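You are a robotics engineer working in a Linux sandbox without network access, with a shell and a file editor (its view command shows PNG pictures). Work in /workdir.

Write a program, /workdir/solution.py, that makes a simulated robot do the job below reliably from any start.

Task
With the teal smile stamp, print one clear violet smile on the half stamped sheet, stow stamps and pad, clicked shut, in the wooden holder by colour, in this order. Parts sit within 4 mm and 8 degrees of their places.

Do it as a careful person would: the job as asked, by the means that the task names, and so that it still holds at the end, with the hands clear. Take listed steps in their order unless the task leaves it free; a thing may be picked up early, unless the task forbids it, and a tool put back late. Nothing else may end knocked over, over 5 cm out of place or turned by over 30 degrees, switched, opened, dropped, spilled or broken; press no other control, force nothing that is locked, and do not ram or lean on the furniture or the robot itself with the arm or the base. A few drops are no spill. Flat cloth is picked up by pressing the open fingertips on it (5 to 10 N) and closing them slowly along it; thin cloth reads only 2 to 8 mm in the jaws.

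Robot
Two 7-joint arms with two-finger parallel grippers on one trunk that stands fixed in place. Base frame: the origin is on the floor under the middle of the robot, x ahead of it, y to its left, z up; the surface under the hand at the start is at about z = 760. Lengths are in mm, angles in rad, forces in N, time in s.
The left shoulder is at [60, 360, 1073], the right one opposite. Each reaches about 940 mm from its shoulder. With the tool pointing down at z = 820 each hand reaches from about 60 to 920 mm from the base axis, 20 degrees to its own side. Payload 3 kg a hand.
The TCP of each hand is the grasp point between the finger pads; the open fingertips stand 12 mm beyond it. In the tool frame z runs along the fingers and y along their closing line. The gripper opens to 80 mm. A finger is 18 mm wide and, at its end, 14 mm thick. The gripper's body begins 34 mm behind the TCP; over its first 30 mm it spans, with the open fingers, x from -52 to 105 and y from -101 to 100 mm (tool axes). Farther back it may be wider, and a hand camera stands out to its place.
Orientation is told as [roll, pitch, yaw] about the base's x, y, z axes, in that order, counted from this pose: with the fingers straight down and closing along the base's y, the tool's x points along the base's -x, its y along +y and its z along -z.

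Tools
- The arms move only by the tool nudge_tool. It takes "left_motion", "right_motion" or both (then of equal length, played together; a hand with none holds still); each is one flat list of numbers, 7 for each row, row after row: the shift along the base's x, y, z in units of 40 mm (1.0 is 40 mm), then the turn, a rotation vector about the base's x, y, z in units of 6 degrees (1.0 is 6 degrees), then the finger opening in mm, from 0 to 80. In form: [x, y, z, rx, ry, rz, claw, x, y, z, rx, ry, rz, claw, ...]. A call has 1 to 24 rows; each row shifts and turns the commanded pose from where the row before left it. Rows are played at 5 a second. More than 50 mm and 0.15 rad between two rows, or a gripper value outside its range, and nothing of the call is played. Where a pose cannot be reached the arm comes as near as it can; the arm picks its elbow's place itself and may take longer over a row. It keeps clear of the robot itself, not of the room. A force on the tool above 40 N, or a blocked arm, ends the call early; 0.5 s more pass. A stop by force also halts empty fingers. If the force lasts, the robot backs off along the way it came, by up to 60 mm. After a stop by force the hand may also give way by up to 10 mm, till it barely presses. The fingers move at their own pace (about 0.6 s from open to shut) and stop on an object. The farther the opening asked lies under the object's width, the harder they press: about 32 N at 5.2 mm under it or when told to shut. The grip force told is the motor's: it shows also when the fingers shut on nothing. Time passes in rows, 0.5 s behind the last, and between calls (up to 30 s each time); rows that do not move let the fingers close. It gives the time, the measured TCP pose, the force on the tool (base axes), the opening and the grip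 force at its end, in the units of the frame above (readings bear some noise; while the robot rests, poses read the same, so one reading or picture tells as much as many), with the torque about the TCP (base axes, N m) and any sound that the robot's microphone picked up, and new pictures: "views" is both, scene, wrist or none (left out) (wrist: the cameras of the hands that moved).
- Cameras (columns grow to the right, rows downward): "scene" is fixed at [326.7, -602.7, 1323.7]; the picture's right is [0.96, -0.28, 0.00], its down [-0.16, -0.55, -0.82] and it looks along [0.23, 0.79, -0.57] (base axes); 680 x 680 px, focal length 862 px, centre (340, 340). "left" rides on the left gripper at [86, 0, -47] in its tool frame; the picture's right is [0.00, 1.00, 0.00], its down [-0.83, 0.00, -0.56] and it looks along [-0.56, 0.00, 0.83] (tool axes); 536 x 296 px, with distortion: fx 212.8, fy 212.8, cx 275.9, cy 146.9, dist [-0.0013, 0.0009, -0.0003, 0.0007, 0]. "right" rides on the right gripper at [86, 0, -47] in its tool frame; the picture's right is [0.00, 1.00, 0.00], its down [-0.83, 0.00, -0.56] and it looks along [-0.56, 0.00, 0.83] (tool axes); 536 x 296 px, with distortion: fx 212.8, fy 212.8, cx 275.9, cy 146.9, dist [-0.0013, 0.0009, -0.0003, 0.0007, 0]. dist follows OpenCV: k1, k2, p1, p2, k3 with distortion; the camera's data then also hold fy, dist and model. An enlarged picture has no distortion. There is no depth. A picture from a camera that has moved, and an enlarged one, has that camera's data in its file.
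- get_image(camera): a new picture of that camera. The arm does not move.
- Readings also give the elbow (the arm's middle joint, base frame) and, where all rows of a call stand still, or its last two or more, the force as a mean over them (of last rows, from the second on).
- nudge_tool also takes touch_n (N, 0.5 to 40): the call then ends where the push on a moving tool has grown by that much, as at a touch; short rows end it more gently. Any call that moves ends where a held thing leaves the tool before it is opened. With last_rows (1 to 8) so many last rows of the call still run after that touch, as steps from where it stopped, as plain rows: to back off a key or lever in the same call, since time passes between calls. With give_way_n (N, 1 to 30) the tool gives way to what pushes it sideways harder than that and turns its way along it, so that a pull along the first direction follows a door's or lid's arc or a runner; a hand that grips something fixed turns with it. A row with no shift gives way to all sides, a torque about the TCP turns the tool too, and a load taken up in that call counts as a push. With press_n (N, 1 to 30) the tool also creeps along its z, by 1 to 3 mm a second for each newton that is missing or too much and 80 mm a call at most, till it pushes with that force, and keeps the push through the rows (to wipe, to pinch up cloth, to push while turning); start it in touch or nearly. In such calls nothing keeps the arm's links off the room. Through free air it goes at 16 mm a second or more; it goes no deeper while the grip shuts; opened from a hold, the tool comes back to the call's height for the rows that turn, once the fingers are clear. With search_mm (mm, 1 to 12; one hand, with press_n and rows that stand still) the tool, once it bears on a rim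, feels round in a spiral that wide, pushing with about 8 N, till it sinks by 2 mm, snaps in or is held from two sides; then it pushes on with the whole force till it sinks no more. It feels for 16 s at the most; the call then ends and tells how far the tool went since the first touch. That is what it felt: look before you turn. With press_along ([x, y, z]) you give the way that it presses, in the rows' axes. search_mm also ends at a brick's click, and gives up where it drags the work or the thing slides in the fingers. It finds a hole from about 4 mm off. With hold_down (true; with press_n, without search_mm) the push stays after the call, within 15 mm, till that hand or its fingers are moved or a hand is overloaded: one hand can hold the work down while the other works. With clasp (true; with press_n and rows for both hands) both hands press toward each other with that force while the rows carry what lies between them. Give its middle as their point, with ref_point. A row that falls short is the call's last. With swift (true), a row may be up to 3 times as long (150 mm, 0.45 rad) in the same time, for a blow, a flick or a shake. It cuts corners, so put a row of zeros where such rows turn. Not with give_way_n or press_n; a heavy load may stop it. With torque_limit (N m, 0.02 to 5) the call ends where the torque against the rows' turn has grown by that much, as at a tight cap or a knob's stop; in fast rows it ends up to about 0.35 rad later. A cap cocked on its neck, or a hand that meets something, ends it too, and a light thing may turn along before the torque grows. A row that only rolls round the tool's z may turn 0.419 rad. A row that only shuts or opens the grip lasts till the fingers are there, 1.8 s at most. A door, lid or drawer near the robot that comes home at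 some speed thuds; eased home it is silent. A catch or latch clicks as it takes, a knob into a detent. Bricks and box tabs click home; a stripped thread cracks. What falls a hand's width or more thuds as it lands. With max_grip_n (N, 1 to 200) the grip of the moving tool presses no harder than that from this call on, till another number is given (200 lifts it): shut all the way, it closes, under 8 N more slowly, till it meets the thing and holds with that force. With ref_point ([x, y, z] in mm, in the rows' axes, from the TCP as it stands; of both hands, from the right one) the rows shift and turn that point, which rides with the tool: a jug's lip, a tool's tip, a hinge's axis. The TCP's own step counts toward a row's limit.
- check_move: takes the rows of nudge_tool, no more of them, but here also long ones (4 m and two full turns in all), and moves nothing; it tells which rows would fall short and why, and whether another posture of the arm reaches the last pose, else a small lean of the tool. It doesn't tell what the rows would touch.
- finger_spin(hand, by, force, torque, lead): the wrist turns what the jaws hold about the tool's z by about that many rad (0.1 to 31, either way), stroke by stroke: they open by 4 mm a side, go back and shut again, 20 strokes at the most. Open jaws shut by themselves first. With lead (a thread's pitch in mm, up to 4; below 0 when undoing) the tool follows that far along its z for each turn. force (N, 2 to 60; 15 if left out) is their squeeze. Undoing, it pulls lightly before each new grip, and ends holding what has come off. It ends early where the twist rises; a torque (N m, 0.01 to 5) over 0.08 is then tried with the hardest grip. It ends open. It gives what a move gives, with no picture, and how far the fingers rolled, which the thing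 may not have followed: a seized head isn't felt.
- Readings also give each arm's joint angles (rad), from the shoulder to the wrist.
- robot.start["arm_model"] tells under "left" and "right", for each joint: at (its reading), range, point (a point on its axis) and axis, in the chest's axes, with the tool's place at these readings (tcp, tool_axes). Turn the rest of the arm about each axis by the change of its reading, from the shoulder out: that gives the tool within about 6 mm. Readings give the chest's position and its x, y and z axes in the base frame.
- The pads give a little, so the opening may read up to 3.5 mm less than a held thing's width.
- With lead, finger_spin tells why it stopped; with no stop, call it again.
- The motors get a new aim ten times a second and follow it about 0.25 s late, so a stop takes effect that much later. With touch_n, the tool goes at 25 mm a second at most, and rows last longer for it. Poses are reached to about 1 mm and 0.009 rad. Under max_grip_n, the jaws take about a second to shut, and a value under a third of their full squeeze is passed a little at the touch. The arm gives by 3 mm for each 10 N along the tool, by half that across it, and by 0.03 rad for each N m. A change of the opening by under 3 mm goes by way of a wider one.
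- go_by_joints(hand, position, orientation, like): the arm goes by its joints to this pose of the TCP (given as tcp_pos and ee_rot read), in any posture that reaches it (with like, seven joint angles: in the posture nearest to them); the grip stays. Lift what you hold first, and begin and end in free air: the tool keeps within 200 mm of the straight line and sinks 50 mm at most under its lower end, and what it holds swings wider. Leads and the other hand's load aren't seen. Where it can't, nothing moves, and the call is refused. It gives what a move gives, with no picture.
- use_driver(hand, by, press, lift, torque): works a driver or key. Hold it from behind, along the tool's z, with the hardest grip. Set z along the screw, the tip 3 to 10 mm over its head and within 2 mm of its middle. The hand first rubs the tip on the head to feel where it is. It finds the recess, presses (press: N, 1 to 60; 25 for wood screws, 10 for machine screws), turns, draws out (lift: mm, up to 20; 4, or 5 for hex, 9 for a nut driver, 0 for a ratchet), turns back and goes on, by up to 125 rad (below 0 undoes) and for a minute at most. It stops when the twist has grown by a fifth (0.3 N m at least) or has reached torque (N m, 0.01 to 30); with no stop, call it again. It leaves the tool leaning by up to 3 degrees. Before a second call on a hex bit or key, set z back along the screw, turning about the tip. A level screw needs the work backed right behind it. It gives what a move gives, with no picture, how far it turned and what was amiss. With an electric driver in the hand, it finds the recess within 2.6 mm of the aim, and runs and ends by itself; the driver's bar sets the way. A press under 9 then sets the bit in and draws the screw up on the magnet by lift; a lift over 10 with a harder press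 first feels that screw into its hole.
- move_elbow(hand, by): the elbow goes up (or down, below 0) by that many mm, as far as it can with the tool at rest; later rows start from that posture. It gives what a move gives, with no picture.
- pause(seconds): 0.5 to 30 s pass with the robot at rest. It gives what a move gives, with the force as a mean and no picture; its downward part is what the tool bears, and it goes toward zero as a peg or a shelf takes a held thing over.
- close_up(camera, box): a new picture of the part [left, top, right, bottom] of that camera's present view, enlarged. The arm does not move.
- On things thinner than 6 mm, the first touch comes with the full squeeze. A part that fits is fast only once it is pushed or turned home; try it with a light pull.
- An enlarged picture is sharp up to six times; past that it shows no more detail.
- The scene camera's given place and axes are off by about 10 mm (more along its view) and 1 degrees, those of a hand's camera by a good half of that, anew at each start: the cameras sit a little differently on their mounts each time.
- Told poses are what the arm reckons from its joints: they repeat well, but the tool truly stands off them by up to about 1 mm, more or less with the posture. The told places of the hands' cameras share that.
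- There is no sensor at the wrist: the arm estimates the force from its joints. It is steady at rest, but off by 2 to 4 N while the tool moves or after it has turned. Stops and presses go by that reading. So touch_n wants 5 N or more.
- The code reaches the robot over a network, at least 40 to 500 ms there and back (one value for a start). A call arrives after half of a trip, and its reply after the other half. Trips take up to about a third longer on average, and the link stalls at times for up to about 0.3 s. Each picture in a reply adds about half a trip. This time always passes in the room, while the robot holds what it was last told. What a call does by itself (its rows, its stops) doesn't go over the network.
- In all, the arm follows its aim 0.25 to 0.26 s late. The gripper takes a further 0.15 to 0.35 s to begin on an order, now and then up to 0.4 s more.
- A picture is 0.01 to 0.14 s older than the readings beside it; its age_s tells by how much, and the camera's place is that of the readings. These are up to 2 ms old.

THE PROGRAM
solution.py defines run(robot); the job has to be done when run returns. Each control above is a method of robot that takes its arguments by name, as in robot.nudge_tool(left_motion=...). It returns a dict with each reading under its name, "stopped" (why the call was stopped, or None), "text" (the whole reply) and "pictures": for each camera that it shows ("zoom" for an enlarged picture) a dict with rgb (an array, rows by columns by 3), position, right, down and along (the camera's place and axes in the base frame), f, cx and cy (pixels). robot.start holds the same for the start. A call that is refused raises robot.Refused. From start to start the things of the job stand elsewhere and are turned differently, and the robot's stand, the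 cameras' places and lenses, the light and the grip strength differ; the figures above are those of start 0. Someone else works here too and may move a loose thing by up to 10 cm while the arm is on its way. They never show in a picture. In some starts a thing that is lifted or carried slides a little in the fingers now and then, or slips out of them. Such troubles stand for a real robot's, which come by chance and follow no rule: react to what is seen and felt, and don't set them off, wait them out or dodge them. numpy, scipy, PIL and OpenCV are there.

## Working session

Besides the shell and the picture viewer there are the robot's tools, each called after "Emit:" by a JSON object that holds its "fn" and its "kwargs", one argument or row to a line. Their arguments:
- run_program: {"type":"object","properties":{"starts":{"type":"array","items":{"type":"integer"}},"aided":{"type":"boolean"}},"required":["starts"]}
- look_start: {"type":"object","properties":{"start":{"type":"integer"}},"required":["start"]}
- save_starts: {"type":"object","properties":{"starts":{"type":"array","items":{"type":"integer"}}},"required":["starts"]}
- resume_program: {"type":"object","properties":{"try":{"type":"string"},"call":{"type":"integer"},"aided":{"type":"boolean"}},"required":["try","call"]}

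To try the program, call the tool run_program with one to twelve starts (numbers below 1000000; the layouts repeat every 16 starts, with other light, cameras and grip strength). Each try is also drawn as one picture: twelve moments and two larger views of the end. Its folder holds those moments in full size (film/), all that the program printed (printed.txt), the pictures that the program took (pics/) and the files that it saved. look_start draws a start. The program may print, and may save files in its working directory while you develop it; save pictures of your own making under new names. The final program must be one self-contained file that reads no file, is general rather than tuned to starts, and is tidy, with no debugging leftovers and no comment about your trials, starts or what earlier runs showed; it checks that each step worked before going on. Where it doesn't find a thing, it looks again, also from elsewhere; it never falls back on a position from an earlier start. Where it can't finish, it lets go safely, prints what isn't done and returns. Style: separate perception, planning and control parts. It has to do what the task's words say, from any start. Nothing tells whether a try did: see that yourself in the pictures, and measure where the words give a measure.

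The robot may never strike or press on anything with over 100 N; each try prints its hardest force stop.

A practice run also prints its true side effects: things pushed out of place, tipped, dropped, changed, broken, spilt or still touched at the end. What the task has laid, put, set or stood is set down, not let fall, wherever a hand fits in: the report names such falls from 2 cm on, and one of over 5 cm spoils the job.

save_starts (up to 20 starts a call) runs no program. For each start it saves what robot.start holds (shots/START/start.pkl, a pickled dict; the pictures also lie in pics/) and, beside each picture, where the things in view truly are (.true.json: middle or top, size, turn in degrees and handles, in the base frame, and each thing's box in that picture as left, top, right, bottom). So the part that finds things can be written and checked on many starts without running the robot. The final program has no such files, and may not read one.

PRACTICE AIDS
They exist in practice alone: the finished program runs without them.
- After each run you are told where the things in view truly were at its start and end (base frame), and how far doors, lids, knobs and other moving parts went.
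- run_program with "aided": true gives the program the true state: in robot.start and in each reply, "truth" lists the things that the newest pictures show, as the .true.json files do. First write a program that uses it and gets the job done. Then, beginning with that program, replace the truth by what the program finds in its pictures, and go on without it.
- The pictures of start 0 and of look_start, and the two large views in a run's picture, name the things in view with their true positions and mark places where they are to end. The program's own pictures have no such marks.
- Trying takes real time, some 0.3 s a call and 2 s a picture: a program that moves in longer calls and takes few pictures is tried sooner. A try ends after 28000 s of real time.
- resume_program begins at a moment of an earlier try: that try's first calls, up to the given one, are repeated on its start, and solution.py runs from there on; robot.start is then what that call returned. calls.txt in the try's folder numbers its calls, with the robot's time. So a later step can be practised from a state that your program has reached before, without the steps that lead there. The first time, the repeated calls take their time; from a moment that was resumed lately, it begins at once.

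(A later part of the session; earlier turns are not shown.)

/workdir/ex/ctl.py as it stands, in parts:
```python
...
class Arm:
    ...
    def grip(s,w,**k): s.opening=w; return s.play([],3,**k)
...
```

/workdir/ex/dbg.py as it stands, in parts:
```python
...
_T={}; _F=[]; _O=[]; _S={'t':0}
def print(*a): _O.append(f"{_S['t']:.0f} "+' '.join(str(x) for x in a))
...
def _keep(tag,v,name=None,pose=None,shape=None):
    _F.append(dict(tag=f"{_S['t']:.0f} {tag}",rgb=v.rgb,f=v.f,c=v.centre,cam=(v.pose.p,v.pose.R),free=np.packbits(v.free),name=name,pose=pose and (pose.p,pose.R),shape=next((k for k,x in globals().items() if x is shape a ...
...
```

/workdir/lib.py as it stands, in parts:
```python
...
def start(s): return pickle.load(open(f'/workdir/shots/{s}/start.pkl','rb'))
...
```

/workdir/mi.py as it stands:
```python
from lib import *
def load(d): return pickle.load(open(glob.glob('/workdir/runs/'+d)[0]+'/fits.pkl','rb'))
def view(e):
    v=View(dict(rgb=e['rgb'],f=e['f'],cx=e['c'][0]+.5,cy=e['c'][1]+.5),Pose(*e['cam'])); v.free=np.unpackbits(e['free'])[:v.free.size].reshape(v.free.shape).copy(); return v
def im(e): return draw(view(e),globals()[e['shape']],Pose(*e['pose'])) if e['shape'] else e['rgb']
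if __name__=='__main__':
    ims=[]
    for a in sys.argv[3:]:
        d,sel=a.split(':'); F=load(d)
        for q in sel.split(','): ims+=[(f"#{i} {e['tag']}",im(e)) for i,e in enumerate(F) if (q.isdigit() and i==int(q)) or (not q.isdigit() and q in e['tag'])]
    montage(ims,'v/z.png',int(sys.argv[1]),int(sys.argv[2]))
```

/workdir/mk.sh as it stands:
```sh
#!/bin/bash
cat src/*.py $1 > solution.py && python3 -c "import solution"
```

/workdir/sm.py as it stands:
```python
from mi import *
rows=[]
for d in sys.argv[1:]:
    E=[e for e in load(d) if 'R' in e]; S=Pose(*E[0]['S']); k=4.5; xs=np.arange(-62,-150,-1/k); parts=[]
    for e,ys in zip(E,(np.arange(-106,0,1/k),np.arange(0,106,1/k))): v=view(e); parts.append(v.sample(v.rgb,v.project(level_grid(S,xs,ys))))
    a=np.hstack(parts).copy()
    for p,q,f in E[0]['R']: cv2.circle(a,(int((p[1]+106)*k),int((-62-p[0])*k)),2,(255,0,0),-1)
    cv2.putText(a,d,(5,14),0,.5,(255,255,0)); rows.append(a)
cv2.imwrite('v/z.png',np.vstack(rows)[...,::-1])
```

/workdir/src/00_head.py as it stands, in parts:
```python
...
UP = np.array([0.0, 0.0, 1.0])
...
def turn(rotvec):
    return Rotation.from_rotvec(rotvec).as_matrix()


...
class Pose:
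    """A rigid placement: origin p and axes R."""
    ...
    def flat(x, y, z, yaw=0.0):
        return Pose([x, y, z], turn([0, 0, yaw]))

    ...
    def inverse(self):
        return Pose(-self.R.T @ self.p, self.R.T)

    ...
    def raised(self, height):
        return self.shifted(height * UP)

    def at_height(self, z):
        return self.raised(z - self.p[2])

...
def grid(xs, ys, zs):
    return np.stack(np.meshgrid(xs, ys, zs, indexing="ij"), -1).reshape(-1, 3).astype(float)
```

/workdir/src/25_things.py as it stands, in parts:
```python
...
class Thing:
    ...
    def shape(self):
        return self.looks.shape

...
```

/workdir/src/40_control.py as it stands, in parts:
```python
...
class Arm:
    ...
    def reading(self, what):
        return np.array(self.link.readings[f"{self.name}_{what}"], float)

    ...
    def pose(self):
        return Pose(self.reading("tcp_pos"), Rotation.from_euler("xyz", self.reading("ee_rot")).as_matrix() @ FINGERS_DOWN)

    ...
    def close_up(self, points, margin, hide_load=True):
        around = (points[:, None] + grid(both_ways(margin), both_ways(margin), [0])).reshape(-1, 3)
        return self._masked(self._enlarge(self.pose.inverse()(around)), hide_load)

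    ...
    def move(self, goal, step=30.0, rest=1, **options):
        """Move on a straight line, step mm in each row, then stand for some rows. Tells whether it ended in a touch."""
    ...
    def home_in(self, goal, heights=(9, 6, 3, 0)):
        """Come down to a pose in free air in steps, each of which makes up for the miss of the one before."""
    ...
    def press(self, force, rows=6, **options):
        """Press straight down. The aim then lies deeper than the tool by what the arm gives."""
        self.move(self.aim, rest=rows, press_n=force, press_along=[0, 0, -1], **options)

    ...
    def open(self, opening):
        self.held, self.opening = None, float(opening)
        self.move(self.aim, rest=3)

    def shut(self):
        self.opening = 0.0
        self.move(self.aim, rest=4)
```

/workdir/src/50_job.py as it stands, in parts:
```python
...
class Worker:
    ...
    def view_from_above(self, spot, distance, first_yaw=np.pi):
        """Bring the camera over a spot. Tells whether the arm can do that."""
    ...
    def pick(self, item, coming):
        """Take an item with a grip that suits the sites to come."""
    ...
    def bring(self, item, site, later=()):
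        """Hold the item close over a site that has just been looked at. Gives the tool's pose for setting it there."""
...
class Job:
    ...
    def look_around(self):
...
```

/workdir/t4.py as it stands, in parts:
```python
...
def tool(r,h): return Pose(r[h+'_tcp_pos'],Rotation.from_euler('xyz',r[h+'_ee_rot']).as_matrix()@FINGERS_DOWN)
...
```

```bash
cd /workdir && for s in 12 8; do grep -vE "see|NOT|press|mount|corner" runs/030_start$s/out.txt | cut -c1-160; done; python3 sm.py 030_start12 030_start8
```

```text
19    grip teal stamp ('left', 0, [0.0, 0.0, 31.0], 3)
46    goto left [0.  0.2 0.2 0.8 0.8]
49    goto right [0.  0.2 0.2 0.8 0.8]
57    hold [0.5 0.5 1.3] [-2.  -2.8 15.5] [1. 0. 0.]
69    dab [0.5 0.1] F 11 z 0.0 tilt 1>0 [-1.8 -2.6 15.8]
80    dab [-0.9 -0.1] F 12 z -0.1 tilt 1>0 moved [-1.1  0.2] [-2.7 -3.2 15.3]
84    stuck 771.0
97    dab [0.1 0.5] F 10 z -0.2 tilt 1>1 moved [0.4 1.1] [-0.4 -1.7 13.7]
100    stuck 768.0
112    dab [ 0.1 -0.7] F 12 z -0.2 tilt 1>0 moved [ 0.1 -0.9] [-1.8 -2.5 15.9]
124    dab [ 1.2 -0.1] F 11 z 0.0 tilt 1>1 moved [1.  0.9] [-0.9 -2.6 14.6]
128    stuck 761.0
140    dab [-1.3  0.1] F 12 z -0.2 tilt 1>0 [-1.6 -1.7 14.1]
144    stuck 773.0
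156    dab [-0.   0.9] F 12 z 0.1 tilt 1>1 [-3.1 -2.2 15.3]
159    stuck 773.0
172    dab [ 0.1 -1.1] F 13 z 0.1 tilt 1>1 [-2.  -1.9 14.5]
175    stuck 774.0
188    dab [ 2.1 -0.1] F 11 z 0.3 tilt 2>2 [-2.3 -3.5 17.3]
191    stuck 774.0
197 the teal stamp slipped out of the fingers
198 !! STOP nudge_tool stopped in row 1 (left hand): the held thing left the tool; the commanded pose is now the measured one
199 !! CRASH Traceback (most recent call last):
  File "solution.py", line 1589, in run
    try: _run(robot)
         ~~~~^^^^^^^
  File "solution.py", line 1624, in _run
    if mode=='hold': w.rise(); w.arm=o; o.lift(80); w.rest(); w.arm=arm
                     ~~~~~~^^
  File "solution.py", line 1193, in rise
    self.arm.lift(missing + 4)
    ~~~~~~~~~~~~~^^^^^^^^^^^^^
  File "solution.py", line 1145, in lift
    self.move(self.aim.raised(14), 4, rest=2)
    ~~~~~~~~~^^^^^^^^^^^^^^^^^^^^^^^^^^^^^^^^
  File "solution.py", line 1106, in move
    if self._after_move(reply, "touch_n" in options or "search_mm" in options):
       ~~~~~~~~~~~~~~~~^^^^^^^^^^^^^^^^^^^^^^^^^^^^^^^^^^^^^^^^^^^^^^^^^^^^^^^
  File "solution.py", line 1093, in _after_move
    raise Trouble(f"the {self.name} arm was stopped: {reply['stopped']}")
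<run_path>.Trouble: the left arm was stopped: stopped in row 1 (left hand): the held thing left the tool; the commanded pose is now the measured one

199 cpu 4
34    grip teal stamp ('left', 0, [0.0, 0.0, 31.0], 3)
60    goto left [0.  0.2 0.2 0.8 0.8]
63    goto right [0.  0.2 0.2 0.8 0.8]
72    hold [ 0.6 -0.   1.4] [-4.2  2.5 14.3] [0.8 0.  0. ]
84    dab [0.5 0.1] F 11 z -0.2 tilt 1>0 [-2.6  3.8 14.6]
96    dab [-0.7  0.1] F 14 z -0.2 tilt 1>0 [-5.5  2.4 19.4]
108    dab [-0.2  0.6] F 12 z -0.1 tilt 1>1 [-4.8  1.2 15.6]
120    dab [-0.1 -0.7] F 13 z 0.1 tilt 1>1 [-4.3  0.8 15.4]
132    dab [ 1.1 -0.2] F 11 z 0.2 tilt 2>1 [-4.2  1.  15.8]
146    dab [-1.4  0.3] F 14 z -0.1 tilt 1>1 moved [8.1 0.6] [-3.6  1.7 16.1]
150    stuck 761.0
162    dab [0.3 1.2] F 12 z 0.0 tilt 1>1 [ 0.2  2.3 11.5]
169 the left arm fell short of its aim
182 cpu 5Traceback (most recent call last):
  File "/workdir/sm.py", line 4, in <module>
    E=[e for e in load(d) if 'R' in e]; S=Pose(*E[0]['S']); k=4.5; xs=np.arange(-62,-150,-1/k); parts=[]
                                                ~^^^
IndexError: list index out of range
```

```bash
cd /workdir && python3 sm.py 030_start8 && ls runs/030_start12/film | head -20 && python3 - <<'E'
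import cv2,numpy as np
a=cv2.imread('/workdir/v/z.png'); b=cv2.imread('/workdir/runs/030_start12/film.png')[600:]
b=cv2.resize(b,(a.shape[1],int(b.shape[0]*a.shape[1]/b.shape[1])))
cv2.imwrite('/workdir/v/z.png',np.vstack([a,b]))
E
```

```text
00_0s.png
01_19s.png
02_32s.png
03_51s.png
04_63s.png
05_81s.png
06_93s.png
07_112s.png
08_128s.png
09_152s.png
10_170s.png
11_199s.png
```

View /workdir/v/z.png

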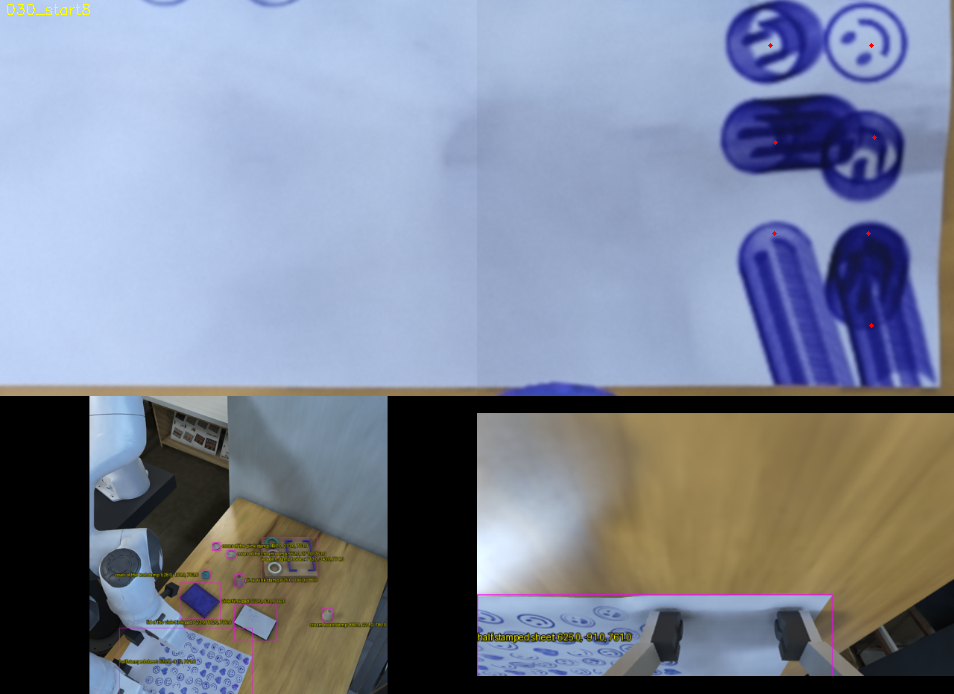

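```bash
cd /workdir && cat > ex/e12.py <<'E'
def _sheet():
    t=_T['sheet']; c=np.array(t['own_corners'],float); a=(c[2]+c[3]-c[0]-c[1]); b=c[0]+c[3]-c[1]-c[2]; a=a*297+np.array([b[1],-b[0],0])*210; return Pose.flat(*c.mean(0)[:2],760,np.arctan2(a[1],a[0])),c
def _lean(arm): return np.round(np.degrees(np.cross(UP,(arm.pose@arm.grip).R[:,2]))[:2],2).tolist()
def _regrip(arm):
    arm.opening=arm.width+7; arm.move(arm.aim,rest=2); arm.shut(); at=arm.pose@arm.grip; arm.grip=arm.pose.inverse()@Pose.flat(*at.p,at.yaw)
def _run(robot):
    plan=PLAN(round(robot.start['left_tcp_pos'][0]))
    job=Job(robot); w=job.worker; job.things.remove(job.stamps['cream']); job.look_around(); st=job.stamps['teal']; st.grips=[(p*5,g) for p,g in st.grips]; w.check_grip=lambda: True
    job.spots=np.array([[-100.,0,0]]); w.pick(st,[job.ink_site,job.print_site]); tool,_=w.bring(st,job.ink_site); arm=w.arm; R=[]
    R0=turn((tool@arm.grip).yaw*UP); RT=tool.R
    try:
      for i,(x,y,mode,f) in enumerate(plan):
        t=Pose(np.r_[_T['pad']['centre'][:2],771.4]-RT@arm.grip.p,RT)
        arm.move(t.raised(16),45,rest=0); arm.move(t.raised(4),6); arm.press(11,rows=5); low=arm.pose.p[2]; L=f'ink z {low-t.p[2]:.1f} {_lean(arm)}'
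        if mode=='R':
            arm.move(arm.aim.at_height(low+0.3),2,rest=1); L+=f' rel {arm.pose.p[2]-low:.1f} {_lean(arm)}'; drop=arm.pose.p[2]-low; arm.opening=arm.width+7; arm.move(arm.aim,rest=2); arm.move(arm.aim.raised(4),4,rest=0); arm.aim=arm.aim; arm.move(arm.aim.at_height(t.p[2]),2); arm.shut(); at=arm.pose@arm.grip; arm.grip=arm.pose.inverse()@Pose.flat(*at.p[:2],771.8,at.yaw)
        arm.move(t.raised(16),20,rest=0)
        S,c0=_sheet(); t=Pose(S([x,y,0]),R0)@arm.grip.inverse()
        if mode=='S': t=Pose(S([x,y,0])-RT@arm.grip.p,RT)
        if np.linalg.norm(S.p-job.sheet.pose.p)>100 or _T['teal stamp']['tilt']>5: break
        arm.move(t.raised(26),45,rest=0)
        if mode=='S':
            arm.home_in(t.raised(2.2),(8,4,0)); L+=f' drop {arm.pose.p[2]-t.p[2]:.1f}'; arm.opening=arm.width+7; arm.move(arm.aim,rest=2); arm.move(arm.aim.raised(t.p[2]+.8-arm.pose.p[2])); arm.shut(); at=arm.pose@arm.grip; arm.grip=arm.pose.inverse()@Pose.flat(*at.p[:2],760.8,at.yaw); b=_sheet()[0].inverse()(S([x,y,0]))[:2]; L+=f' pre {np.linalg.norm(b-[x,y]):.1f}'
        else: arm.home_in(t.raised(3),(13,9,6,3,0))
        at=arm.pose@arm.grip; a=S.inverse()(at.p)[:2]; L+=f" | {_lean(arm)} {_T['teal stamp']['tilt']}"
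        arm.press(f,rows=5); L+=f" > {_lean(arm)} F {arm.reading('ft_force').round().tolist()} d {np.round((arm.pose@arm.grip).p-[*at.p[:2],760],1).tolist()}"
        arm.move(arm.aim.raised(30),18,rest=2); arm.aim=arm.pose
        b=_sheet()[0].inverse()(S([*a,0]))[:2]; R.append((a,b,f))
        print('   dab',mode,L,*(('MOVED',np.round(b-a,1)) if np.linalg.norm(b-a)>.7 else ()))
        if _sheet()[1][:,2].max()>765: print('   stuck',_sheet()[1][:,2].max()); break
    except Trouble as t:
        print(t)
        try: arm.open(60)
        except Trouble: pass
    w.view_from_above(_sheet()[0]([-90,0,0]),280,np.pi); S=_sheet()[0]
    for y in(-52,52): _keep('smile',arm.close_up(S(grid([-150,-60],[y-55,y+55],[0])),2)); _F[-1].update(R=R,S=(S.p,S.R))
E
cat > ex/p.py <<'E'
def PLAN(k):
    return [(x,y,m,11) for x,m in((-83,'S'),(-115,'R')) for y in (-70,-42,-14,14,42,70)]
E
./mk.sh "ex/dbg.py ex/e12.py ex/p.py"
```

```text
(no output)
```

Emit:
{"fn": "run_program", "kwargs": {
  "starts": [1,5,6],
  "aided": true
}}

```text
start 1: the program ran to its end; ended at 289 s after 221 calls; force stops 0; side effects: teal stamp is still touched; picture: runs/031_start1/film.png
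truly, at the start (base frame, mm): teal smile stamp middle [789.0, -122.0, 780.0], turned -82.0 degrees; half stamped sheet middle [723.0, -391.0, 760.0], its own corners [[563.0, -305.0, 760.0], [589.0, -514.0, 760.0], [884.0, -477.0, 760.0], [858.0, -269.0, 761.0]], 100% lying open; wooden stamp holder middle [762.0, 31.0, 774.0], turned -88.0 degrees; violet ink pad middle [658.0, -233.0, 766.0], turned -78.0 degrees; cover of the teal stamp middle [657.0, -111.0, 763.0], turned -172.0 degrees; cover of the pink stamp middle [630.0, -20.0, 763.0], turned 22.0 degrees; cover of the cream stamp middle [596.0, -127.0, 763.0], turned 77.0 degrees; lid of the violet ink pad middle [798.0, -207.0, 766.0], turned -108.0 degrees; pink wink stamp middle [705.0, -128.0, 780.0], turned 40.0 degrees; cream heart stamp middle [889.0, -113.0, 780.0], turned 9.0 degrees
truly, at the end (base frame, mm): teal smile stamp middle [617.0, -406.0, 968.0], turned 79.0 degrees; half stamped sheet middle [736.0, -393.0, 760.0], its own corners [[580.0, -300.0, 760.0], [597.0, -510.0, 760.0], [893.0, -485.0, 760.0], [876.0, -276.0, 761.0]], 100% lying open; wooden stamp holder middle [762.0, 31.0, 774.0], turned -88.0 degrees; violet ink pad middle [664.0, -230.0, 766.0], turned -79.0 degrees; cover of the teal stamp middle [657.0, -111.0, 763.0], turned -172.0 degrees; cover of the pink stamp middle [630.0, -20.0, 763.0], turned 22.0 degrees; cover of the cream stamp middle [596.0, -127.0, 763.0], turned 77.0 degrees; lid of the violet ink pad middle [798.0, -207.0, 766.0], turned -108.0 degrees; pink wink stamp middle [705.0, -128.0, 780.0], turned 40.0 degrees; cream heart stamp middle [889.0, -113.0, 780.0], turned 9.0 degrees
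289 cpu 5

start 5: the program ran to its end; ended at 171 s after 127 calls; force stops 0; side effects: teal stamp is still touched; picture: runs/031_start5/film.png
truly, at the start (base frame, mm): teal smile stamp middle [774.0, 39.0, 780.0], turned -96.0 degrees; half stamped sheet middle [673.0, -241.0, 760.0], its own corners [[513.0, -155.0, 760.0], [539.0, -364.0, 760.0], [834.0, -327.0, 760.0], [808.0, -119.0, 761.0]], 100% lying open; wooden stamp holder middle [726.0, 191.0, 774.0], turned -103.0 degrees; violet ink pad middle [614.0, -74.0, 766.0], turned -123.0 degrees; cover of the teal stamp middle [563.0, 37.0, 763.0], turned -91.0 degrees; cover of the pink stamp middle [571.0, 243.0, 763.0], turned -42.0 degrees; cover of the cream stamp middle [575.0, 113.0, 763.0], turned -94.0 degrees; lid of the violet ink pad middle [762.0, -59.0, 766.0], turned -76.0 degrees; pink wink stamp middle [616.0, 32.0, 780.0], turned -85.0 degrees; cream heart stamp middle [838.0, 41.0, 780.0], turned 149.0 degrees
truly, at the end (base frame, mm): teal smile stamp middle [574.0, -296.0, 961.0], turned -128.0 degrees; half stamped sheet middle [690.0, -266.0, 760.0], its own corners [[509.0, -285.0, 760.0], [647.0, -443.0, 760.0], [871.0, -247.0, 760.0], [732.0, -89.0, 761.0]], 100% lying open; wooden stamp holder middle [726.0, 191.0, 774.0], turned -103.0 degrees; violet ink pad middle [619.0, -71.0, 766.0], turned -123.0 degrees; cover of the teal stamp middle [563.0, 37.0, 763.0], turned -91.0 degrees; cover of the pink stamp middle [571.0, 243.0, 763.0], turned -42.0 degrees; cover of the cream stamp middle [575.0, 113.0, 763.0], turned -94.0 degrees; lid of the violet ink pad middle [762.0, -59.0, 766.0], turned -76.0 degrees; pink wink stamp middle [616.0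, 32.0, 780.0], turned -85.0 degrees; cream heart stamp middle [838.0, 41.0, 780.0], turned 149.0 degrees
170 cpu 8

start 6: the program ran to its end; ended at 77 s after 57 calls; force stops 0; side effects: none; picture: runs/031_start6/film.png
truly, at the start (base frame, mm): teal smile stamp middle [732.0, 11.0, 780.0], turned -92.0 degrees; half stamped sheet middle [673.0, -241.0, 760.0], its own corners [[513.0, -155.0, 760.0], [539.0, -364.0, 760.0], [834.0, -327.0, 760.0], [808.0, -119.0, 761.0]], 100% lying open; wooden stamp holder middle [763.0, 157.0, 774.0], turned -47.0 degrees; violet ink pad middle [583.0, -57.0, 766.0], turned -92.0 degrees; cover of the teal stamp middle [568.0, 40.0, 763.0], turned -104.0 degrees; cover of the pink stamp middle [586.0, 256.0, 763.0], turned 118.0 degrees; cover of the cream stamp middle [595.0, 121.0, 763.0], turned -109.0 degrees; lid of the violet ink pad middle [786.0, -68.0, 766.0], turned -105.0 degrees; pink wink stamp middle [669.0, 25.0, 780.0], turned -5.0 degrees; cream heart stamp middle [828.0, 12.0, 780.0], turned 94.0 degrees
truly, at the end (base frame, mm): teal smile stamp middle [598.0, -291.0, 780.0], turned -105.0 degrees; half stamped sheet middle [673.0, -241.0, 760.0], its own corners [[513.0, -155.0, 760.0], [539.0, -364.0, 760.0], [834.0, -327.0, 760.0], [808.0, -119.0, 761.0]], 100% lying open; wooden stamp holder middle [763.0, 157.0, 774.0], turned -47.0 degrees; violet ink pad middle [583.0, -57.0, 766.0], turned -92.0 degrees; cover of the teal stamp middle [568.0, 40.0, 763.0], turned -104.0 degrees; cover of the pink stamp middle [586.0, 256.0, 763.0], turned 118.0 degrees; cover of the cream stamp middle [595.0, 121.0, 763.0], turned -109.0 degrees; lid of the violet ink pad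 middle [786.0, -68.0, 766.0], turned -105.0 degrees; pink wink stamp middle [669.0, 25.0, 780.0], turned -5.0 degrees; cream heart stamp middle [828.0, 12.0, 780.0], turned 94.0 degrees
68 the left arm fell short of its aim | 76 cpu 9
```

```bash
cd /workdir; for s in 1 5 6; do grep -vE "see|NOT|press|mount|corner" runs/031_start$s/out.txt | cut -c1-190 | tr -d ','; done; python3 sm.py 031_start1 031_start5 031_start6
```

```text
9    grip teal stamp ('right' 0 [0.0 0.0 31.0] 3)
55    dab S ink z 0.7 [-0.04 -0.11] drop -0.1 pre 0.2 | [0.0 0.0] 0 > [0.04 -0.2] F [-2.0 -0.0 12.0] d [1.2 0.0 0.3] MOVED [-1.2  0.5]
74    dab S ink z 1.0 [0.11 -0.04] drop 0.5 pre 1.1 | [-0.0 -0.0] 1 > [0.06 -0.15] F [-2.0 1.0 11.0] d [1.3 -0.2 0.1] MOVED [0.4 0.7]
92    dab S ink z 1.0 [0.11 -0.04] drop 0.2 pre 2.7 | [-0.0 0.0] 0 > [0.02 -0.26] F [-3.0 1.0 11.0] d [1.8 -0.4 0.4] MOVED [ 1.6 -2.4]
110    dab S ink z 1.4 [0.13 0.01] drop 0.7 pre 1.0 | [-0.0 -0.0] 1 > [-0.11 -0.26] F [-0.0 2.0 11.0] d [1.4 0.5 0.1] MOVED [-1.6  2.8]
128    dab S ink z 1.1 [0.08 -0.1] drop 0.1 pre 0.0 | [-0.0 0.0] 0 > [0.04 -0.2] F [-1.0 -0.0 10.0] d [1.4 0.0 0.3] MOVED [-3.2  1.7]
146    dab S ink z 1.2 [0.25 -0.29] drop 0.4 pre 8.7 | [0.0 -0.0] 0 > [0.1 -0.35] F [-2.0 -1.0 11.0] d [1.5 0.1 0.2] MOVED [-12.   -5.1]
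170    dab R ink z 1.2 [0.17 -0.19] rel 0.0 [0.15 -0.25] | [0.0 0.0] 2 > [0.04 0.11] F [-4.0 2.0 13.0] d [0.5 -0.1 0.6] MOVED [-1.   0.4]
193    dab R ink z 0.6 [0.16 -0.06] rel -0.1 [0.14 -0.12] | [0.04 0.11] 1 > [-0.06 0.15] F [-1.0 -0.0 8.0] d [1.1 -0.3 0.6] MOVED [-0.9  0.2]
216    dab R ink z 0.6 [-0.22 0.21] rel -0.3 [-0.12 0.17] | [-0.17 -0.12] 1 > [-0.15 -0.06] F [0.0 -1.0 10.0] d [0.5 0.1 0.6]
238    dab R ink z 0.7 [0.0 -0.0] rel -0.1 [0.0 -0.0] | [0.11 -0.04] 2 > [0.04 0.11] F [-0.0 1.0 11.0] d [0.8 -0.1 0.5]
260    dab R ink z 0.5 [-0.31 0.0] rel -0.3 [-0.31 0.0] | [-0.13 -0.01] 0 > [-0.06 0.15] F [-3.0 -0.0 9.0] d [0.4 0.1 0.7] MOVED [-0.6  0.5]
282    dab R ink z 0.8 [-0.13 0.3] rel -0.1 [-0.13 0.3] | [-0.05 0.02] 2 > [0.04 0.11] F [-3.0 -0.0 11.0] d [0.2 0.9 0.7]
289 cpu 5
23    grip teal stamp ('right' -12 [1.0 0.0 32.0] 3)
70    dab S ink z 0.8 [0.04 -0.11] drop -0.2 pre 59.3 | [-0.0 0.0] 0 > [0.04 -0.23] F [-2.0 -1.0 10.0] d [1.3 0.4 0.3] MOVED [-18.3  54.1]
88    dab S ink z 1.3 [0.05 0.02] drop 0.3 pre 1.0 | [-0.0 0.0] 0 > [0.04 -0.11] F [-2.0 -0.0 12.0] d [1.8 0.4 0.7] MOVED [-0.8 -2.4]
108    dab S ink z 1.4 [0.41 -0.26] drop 0.8 pre 0.0 | [0.0 -0.0] 0 > [0.0 -0.0] F [-3.0 1.0 11.0] d [1.1 0.0 0.5]
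126    dab S ink z 1.1 [-0.06 -0.15] drop 0.4 pre 1.8 | [-0.0 0.0] 1 > [-0.14 -0.24] F [-2.0 -0.0 11.0] d [1.3 0.1 0.1] MOVED [-0.3 -1.8]
144    dab S ink z 1.0 [0.35 -0.54] drop 0.2 pre 0.7 | [0.0 -0.0] 0 > [0.01 -0.31] F [-1.0 1.0 11.0] d [2.1 0.5 0.4] MOVED [-0.5  0.6]
163    dab S ink z 1.1 [0.16 0.06] drop 0.3 pre 0.0 | [-0.0 0.0] 0 > [-0.06 -0.15] F [-2.0 1.0 11.0] d [1.0 0.2 0.5] MOVED [ 1.5 -1.6]
163    stuck 785.0
170 cpu 8
8    grip teal stamp ('right' 0 [0.0 0.0 31.0] 3)
22    grip teal stamp ('left' 12 [-1.0 0.0 32.0] 3)
68 the left arm fell short of its aim
76 cpu 9
```

View /workdir/v/z.png

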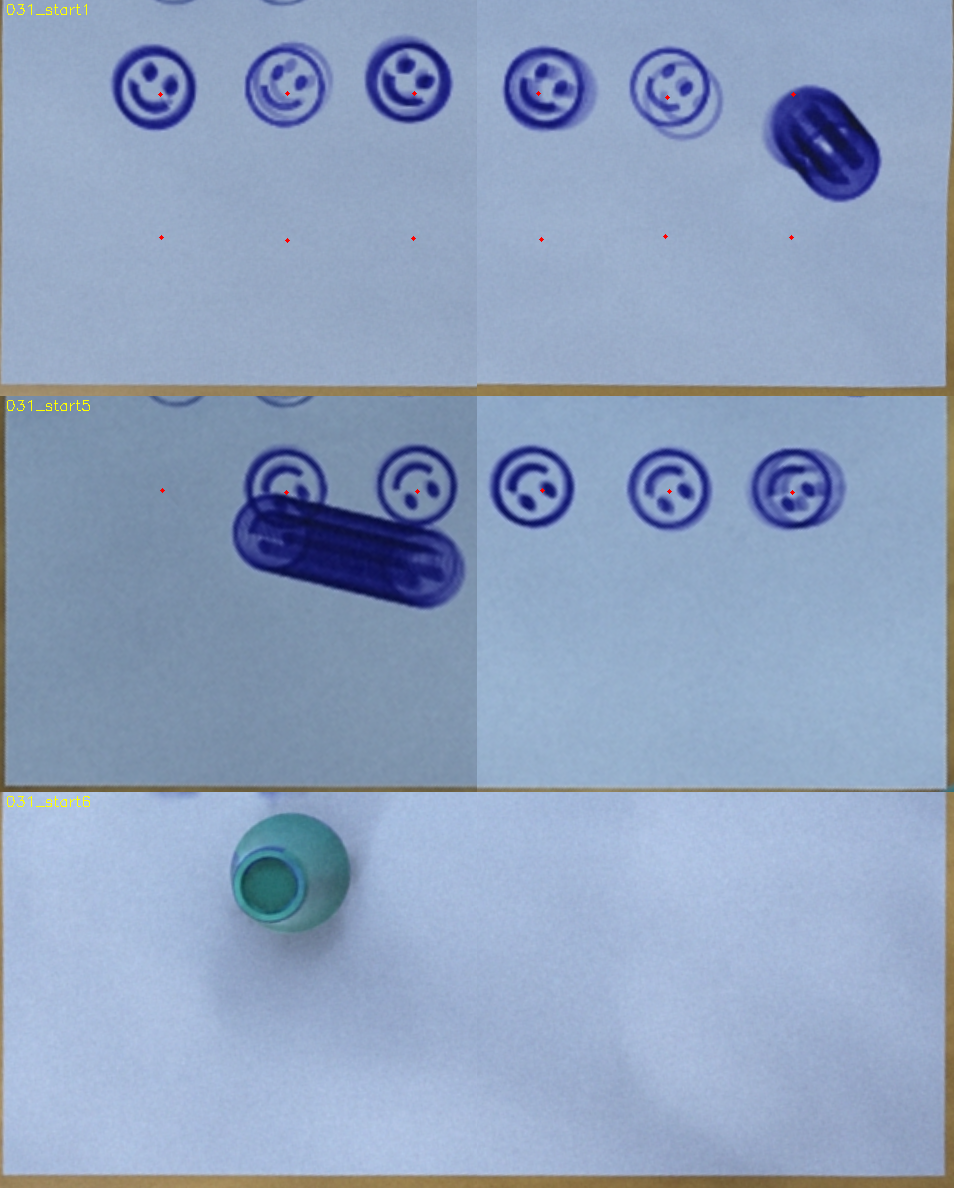

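```bash
cd /workdir && tail -12 runs/031_start6/calls.txt | cut -c1-400; tail -12 runs/031_start6/out.txt | cut -c1-200
```

```text
46 59.9 s nudge_tool
47 61.2 s nudge_tool
48 62.9 s nudge_tool
49 64.0 s nudge_tool
50 66.3 s nudge_tool
51 67.6 s pause
52 69.5 s nudge_tool
53 71.5 s nudge_tool
54 72.4 s nudge_tool
55 76.5 s go_by_joints
56 76.7 s close_up
57 77.0 s close_up
8    #10 see cream cover [594.6, 118.6, 760.0] [0.0, -0.0, 0.2] d 1.5 sup 0.92 seen 1.00 col 1.00 ([595.0, 121.0, 763.0], -109.0, 0)
8    #11 see sheet [674.3, -243.1, 760.0] [-0.0, 0.0, 7.4] d 1.5 sup 0.96 seen 0.85 col 1.00 ([673.0, -241.0, 760.0], None, None)
8    #12 see sheet [674.3, -243.0, 760.0] [-0.0, 0.0, 7.4] d 0.1 sup 0.96 seen 0.85 col 1.00 ([673.0, -241.0, 760.0], None, None)
8    grip teal stamp ('right', 0, [0.0, 0.0, 31.0], 3)
22    #13 NOT teal stamp [735.6, 12.7, 760.0] [-0.0, 0.0, 0.2] d 5.1 sup 0.09 seen 1.00 col 0.00 ([781.0, 28.0, 780.0], -93.0, 0)
22    #15 see teal stamp [779.7, 27.2, 760.0] [0.0, -0.0, 0.2] d 3.7 sup 0.91 seen 1.00 col 1.00 ([781.0, 28.0, 780.0], -93.0, 0)
22    grip teal stamp ('left', 12, [-1.0, 0.0, 32.0], 3)
41    #16 see teal stamp [779.3, 28.2, 760.0] [0.0, -0.0, 0.2] d 1.1 sup 0.99 seen 1.00 col 1.00 ([781.0, 28.0, 780.0], -93.0, 0)
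56    #18 see pad [582.5, -57.1, 760.0] [-0.0, -0.0, 178.9] d 2.0 sup 0.73 seen 1.00 col 0.88 ([583.0, -57.0, 766.0], -92.0, 0)
63    press 11 [583.0, -57.5, 804.0] [-2.4, -0.4, 11.1] ([585.0, -59.0, 792.0], -105.0, 0)
68 the left arm fell short of its aim
76 cpu 9
```

```bash
cd /workdir && grep -E "press" runs/031_start1/out.txt | cut -c1-150 | tr -d ',' | sed -n '7,24p'; ls runs/031_start1 runs/031_start1/film
```

```text
97    press 11 [661.9 -232.2 794.4] [-3.5 -1.9 11.4] ([663.0 -231.0 792.0] -40.0 0)
109    press 11 [638.4 -386.8 781.9] [-0.4 2.1 11.0] ([639.0 -386.0 780.0] -36.0 1)
114    press 11 [661.9 -231.8 794.3] [-0.8 0.2 10.6] ([663.0 -231.0 792.0] -36.0 0)
126    press 11 [635.0 -361.7 779.3] [-1.0 -0.5 9.7] ([636.0 -360.0 780.0] -36.0 0)
132    press 11 [662.9 -231.2 791.6] [-3.7 0.0 10.6] ([664.0 -229.0 792.0] -36.0 0)
144    press 11 [634.9 -335.1 776.5] [-1.6 -1.0 10.9] ([636.0 -333.0 780.0] -35.0 0)
150    press 11 [664.8 -230.5 788.9] [-0.2 0.1 10.1] ([666.0 -228.0 792.0] -35.0 0)
168    press 11 [626.1 -471.8 773.8] [-3.7 1.5 12.9] ([628.0 -468.0 781.0] -36.0 2)
174    press 11 [669.1 -231.6 785.2] [-4.3 0.3 10.4] ([671.0 -228.0 793.0] -35.0 2)
191    press 11 [624.4 -444.5 773.8] [-0.9 -0.4 8.2] ([626.0 -441.0 781.0] -36.0 1)
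197    press 11 [667.4 -230.7 785.2] [-2.8 -0.3 10.6] ([669.0 -227.0 792.0] -35.0 1)
214    press 11 [622.8 -416.4 773.7] [0.2 -1.2 9.9] ([624.0 -413.0 781.0] -35.0 1)
220    press 11 [667.7 -231.3 785.2] [1.1 -1.1 11.7] ([669.0 -228.0 792.0] -35.0 1)
236    press 11 [620.4 -387.8 773.7] [-0.3 0.9 10.9] ([622.0 -384.0 781.0] -36.0 2)
242    press 11 [666.2 -229.4 785.1] [-2.4 -1.9 10.2] ([667.0 -226.0 793.0] -35.0 2)
259    press 11 [618.0 -360.7 773.7] [-3.3 -0.4 9.2] ([619.0 -358.0 781.0] -35.0 0)
264    press 11 [664.5 -229.9 785.2] [-1.9 -1.0 10.0] ([666.0 -227.0 792.0] -35.0 0)
280    press 11 [616.0 -332.5 773.9] [-2.9 -0.4 11.1] ([617.0 -329.0 781.0] -35.0 1)
runs/031_start1:
calls.txt
film
film.png
fits.pkl
out.txt
pics
printed.txt
solution.py

runs/031_start1/film:
00_0s.png
01_22s.png
02_41s.png
03_64s.png
04_82s.png
05_101s.png
06_119s.png
07_143s.png
08_170s.png
09_211s.png
10_249s.png
11_289s.png
```

View /workdir/runs/031_start1/film.png

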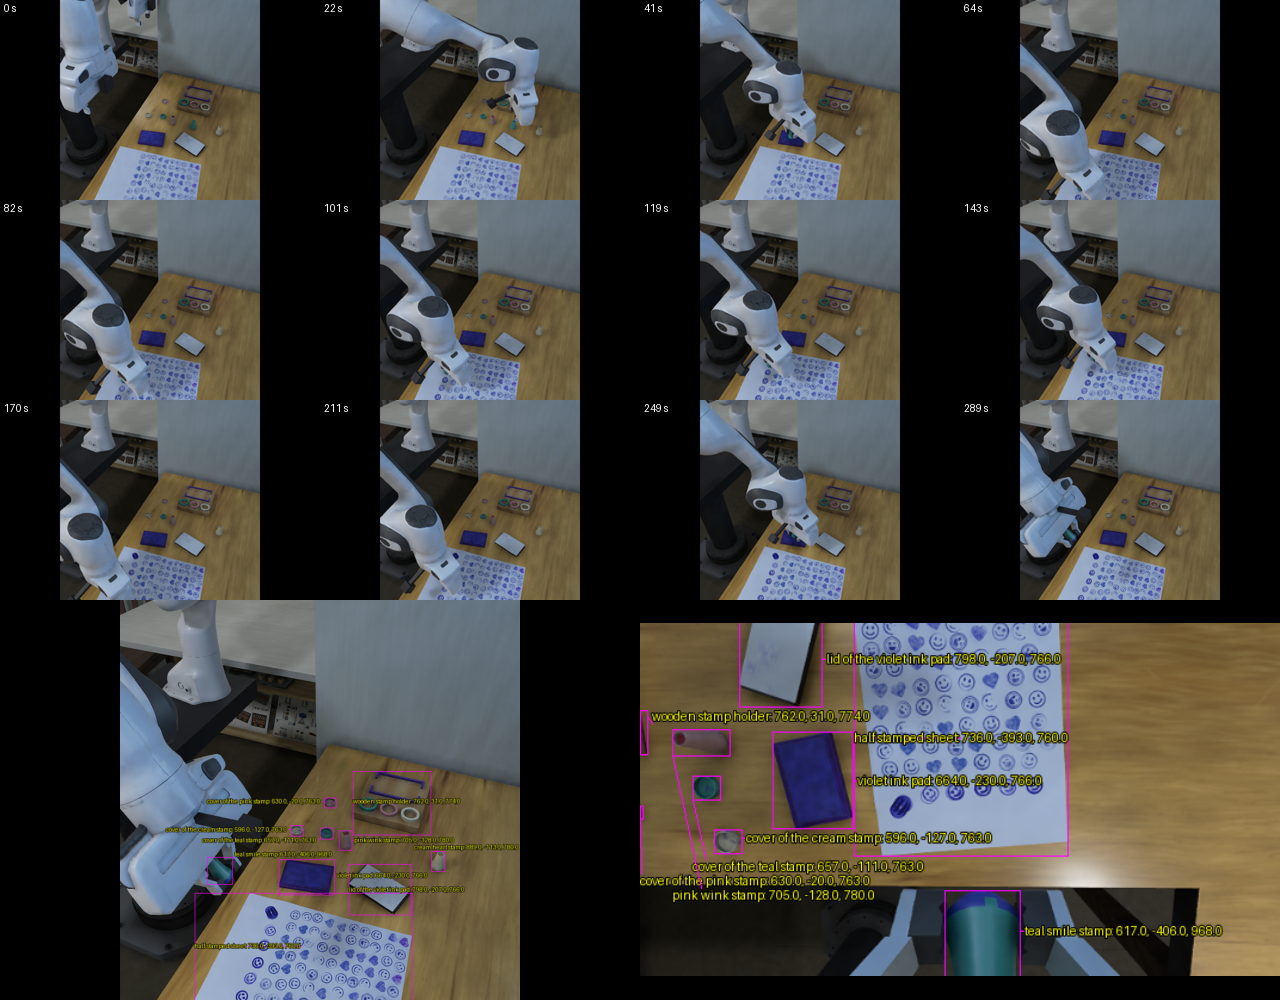

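```bash
cd /workdir && cat > ex/e12.py <<'E'
def _sheet():
    t=_T['sheet']; c=np.array(t['own_corners'],float); a=(c[2]+c[3]-c[0]-c[1]); b=c[0]+c[3]-c[1]-c[2]; a=a*297+np.array([b[1],-b[0],0])*210; return Pose.flat(*c.mean(0)[:2],760,np.arctan2(a[1],a[0])),c
def _lean(arm): return np.round(np.degrees(np.cross(UP,(arm.pose@arm.grip).R[:,2]))[:2],2).tolist()
def _regrip(arm,z):
    arm.opening=arm.width+7; arm.move(arm.aim,rest=2); arm.move(arm.aim.raised(z-(arm.pose@arm.grip).p[2])); arm.shut(); at=arm.pose@arm.grip; arm.grip=arm.pose.inverse()@Pose.flat(*at.p[:2],z,at.yaw)
def _up(arm): arm.move(arm.aim.raised(30),18,rest=2); arm.aim=arm.pose
def _run(robot):
    plan=PLAN(round(robot.start['left_tcp_pos'][0]))
    job=Job(robot); w=job.worker; job.things.remove(job.stamps['cream']); job.look_around(); st=job.stamps['teal']; st.grips=[(p*5,g) for p,g in st.grips]; w.check_grip=lambda: True
    v=w.planner.visit; w.planner.visit=lambda a,*k: v(a,*k) if a=='right' else None
    job.spots=np.array([[-100.,0,0]]); w.pick(st,[job.ink_site,job.print_site]); tool,_=w.bring(st,job.ink_site); arm=w.arm; R=[]
    R0=turn((tool@arm.grip).yaw*UP); RT=tool.R
    try:
      for i,(x,y,mode,f) in enumerate(plan):
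        t=Pose(np.r_[_T['pad']['centre'][:2],772.2]-RT@arm.grip.p,RT)
        arm.move(t.raised(16),45,rest=0); arm.home_in(t.raised(1.2),(8,4,0))
        if mode=='R': _regrip(arm,772.2)
        arm.press(10,rows=5); L=f'ink z {(arm.pose@arm.grip).p[2]-772.2:.1f} {_lean(arm)}'; _up(arm)
        S,c0=_sheet(); t=Pose(S([x,y,0]),R0)@arm.grip.inverse()
        if mode=='S': t=Pose(S([x,y,0])-RT@arm.grip.p,RT)
        if np.linalg.norm(S.p-job.sheet.pose.p)>100 or _T['teal stamp']['tilt']>5: break
        arm.move(t.raised(26),45,rest=0)
        if mode=='S':
            arm.home_in(t.raised(2),(8,4,0)); L+=f' drop {arm.pose.p[2]-t.p[2]:.1f}'; _regrip(arm,760.5); b=_sheet()[0].inverse()(S([x,y,0]))[:2]; L+=f' pre {np.linalg.norm(b-[x,y]):.1f}'
        else: arm.home_in(t.raised(3),(13,9,6,3,0))
        at=arm.pose@arm.grip; a=S.inverse()(at.p)[:2]; F0=arm.reading('ft_force')[2]; L+=f" | {_lean(arm)} {_T['teal stamp']['tilt']} F0 {F0:.0f}"
        arm.press(f,rows=5); L+=f" > {_lean(arm)} {_T['teal stamp']['tilt']} F {arm.reading('ft_force').round().tolist()} d {np.round((arm.pose@arm.grip).p-[*at.p[:2],760],1).tolist()}"; e=S.inverse()((arm.pose@arm.grip).p)[:2]
        _up(arm)
        b=_sheet()[0].inverse()(S([*a,0]))[:2]; R.append((a,b,f))
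        print('   dab',mode,L,*(('MOVED',np.round(b-a,1)) if np.linalg.norm(b-a)>.7 else ()))
        if _sheet()[1][:,2].max()>765: print('   stuck',_sheet()[1][:,2].max()); break
    except Trouble as t:
        print(t)
        try: arm.open(60)
        except Trouble: pass
    w.view_from_above(_sheet()[0]([-90,0,0]),280,np.pi); S=_sheet()[0]
    for y in(-52,52): _keep('smile',arm.close_up(S(grid([-150,-60],[y-55,y+55],[0])),2)); _F[-1].update(R=R,S=(S.p,S.R))
E
cat > ex/p.py <<'E'
def PLAN(k):
    return [(x,y,m,9) for (x,y),m in zip([(x,y) for x in(-83,-115) for y in (-75,-50,-25,0,25,50,75)],'NNNNRRRRRSSSSS')]
E
./mk.sh "ex/dbg.py ex/e12.py ex/p.py"
```

```text
(no output)
```

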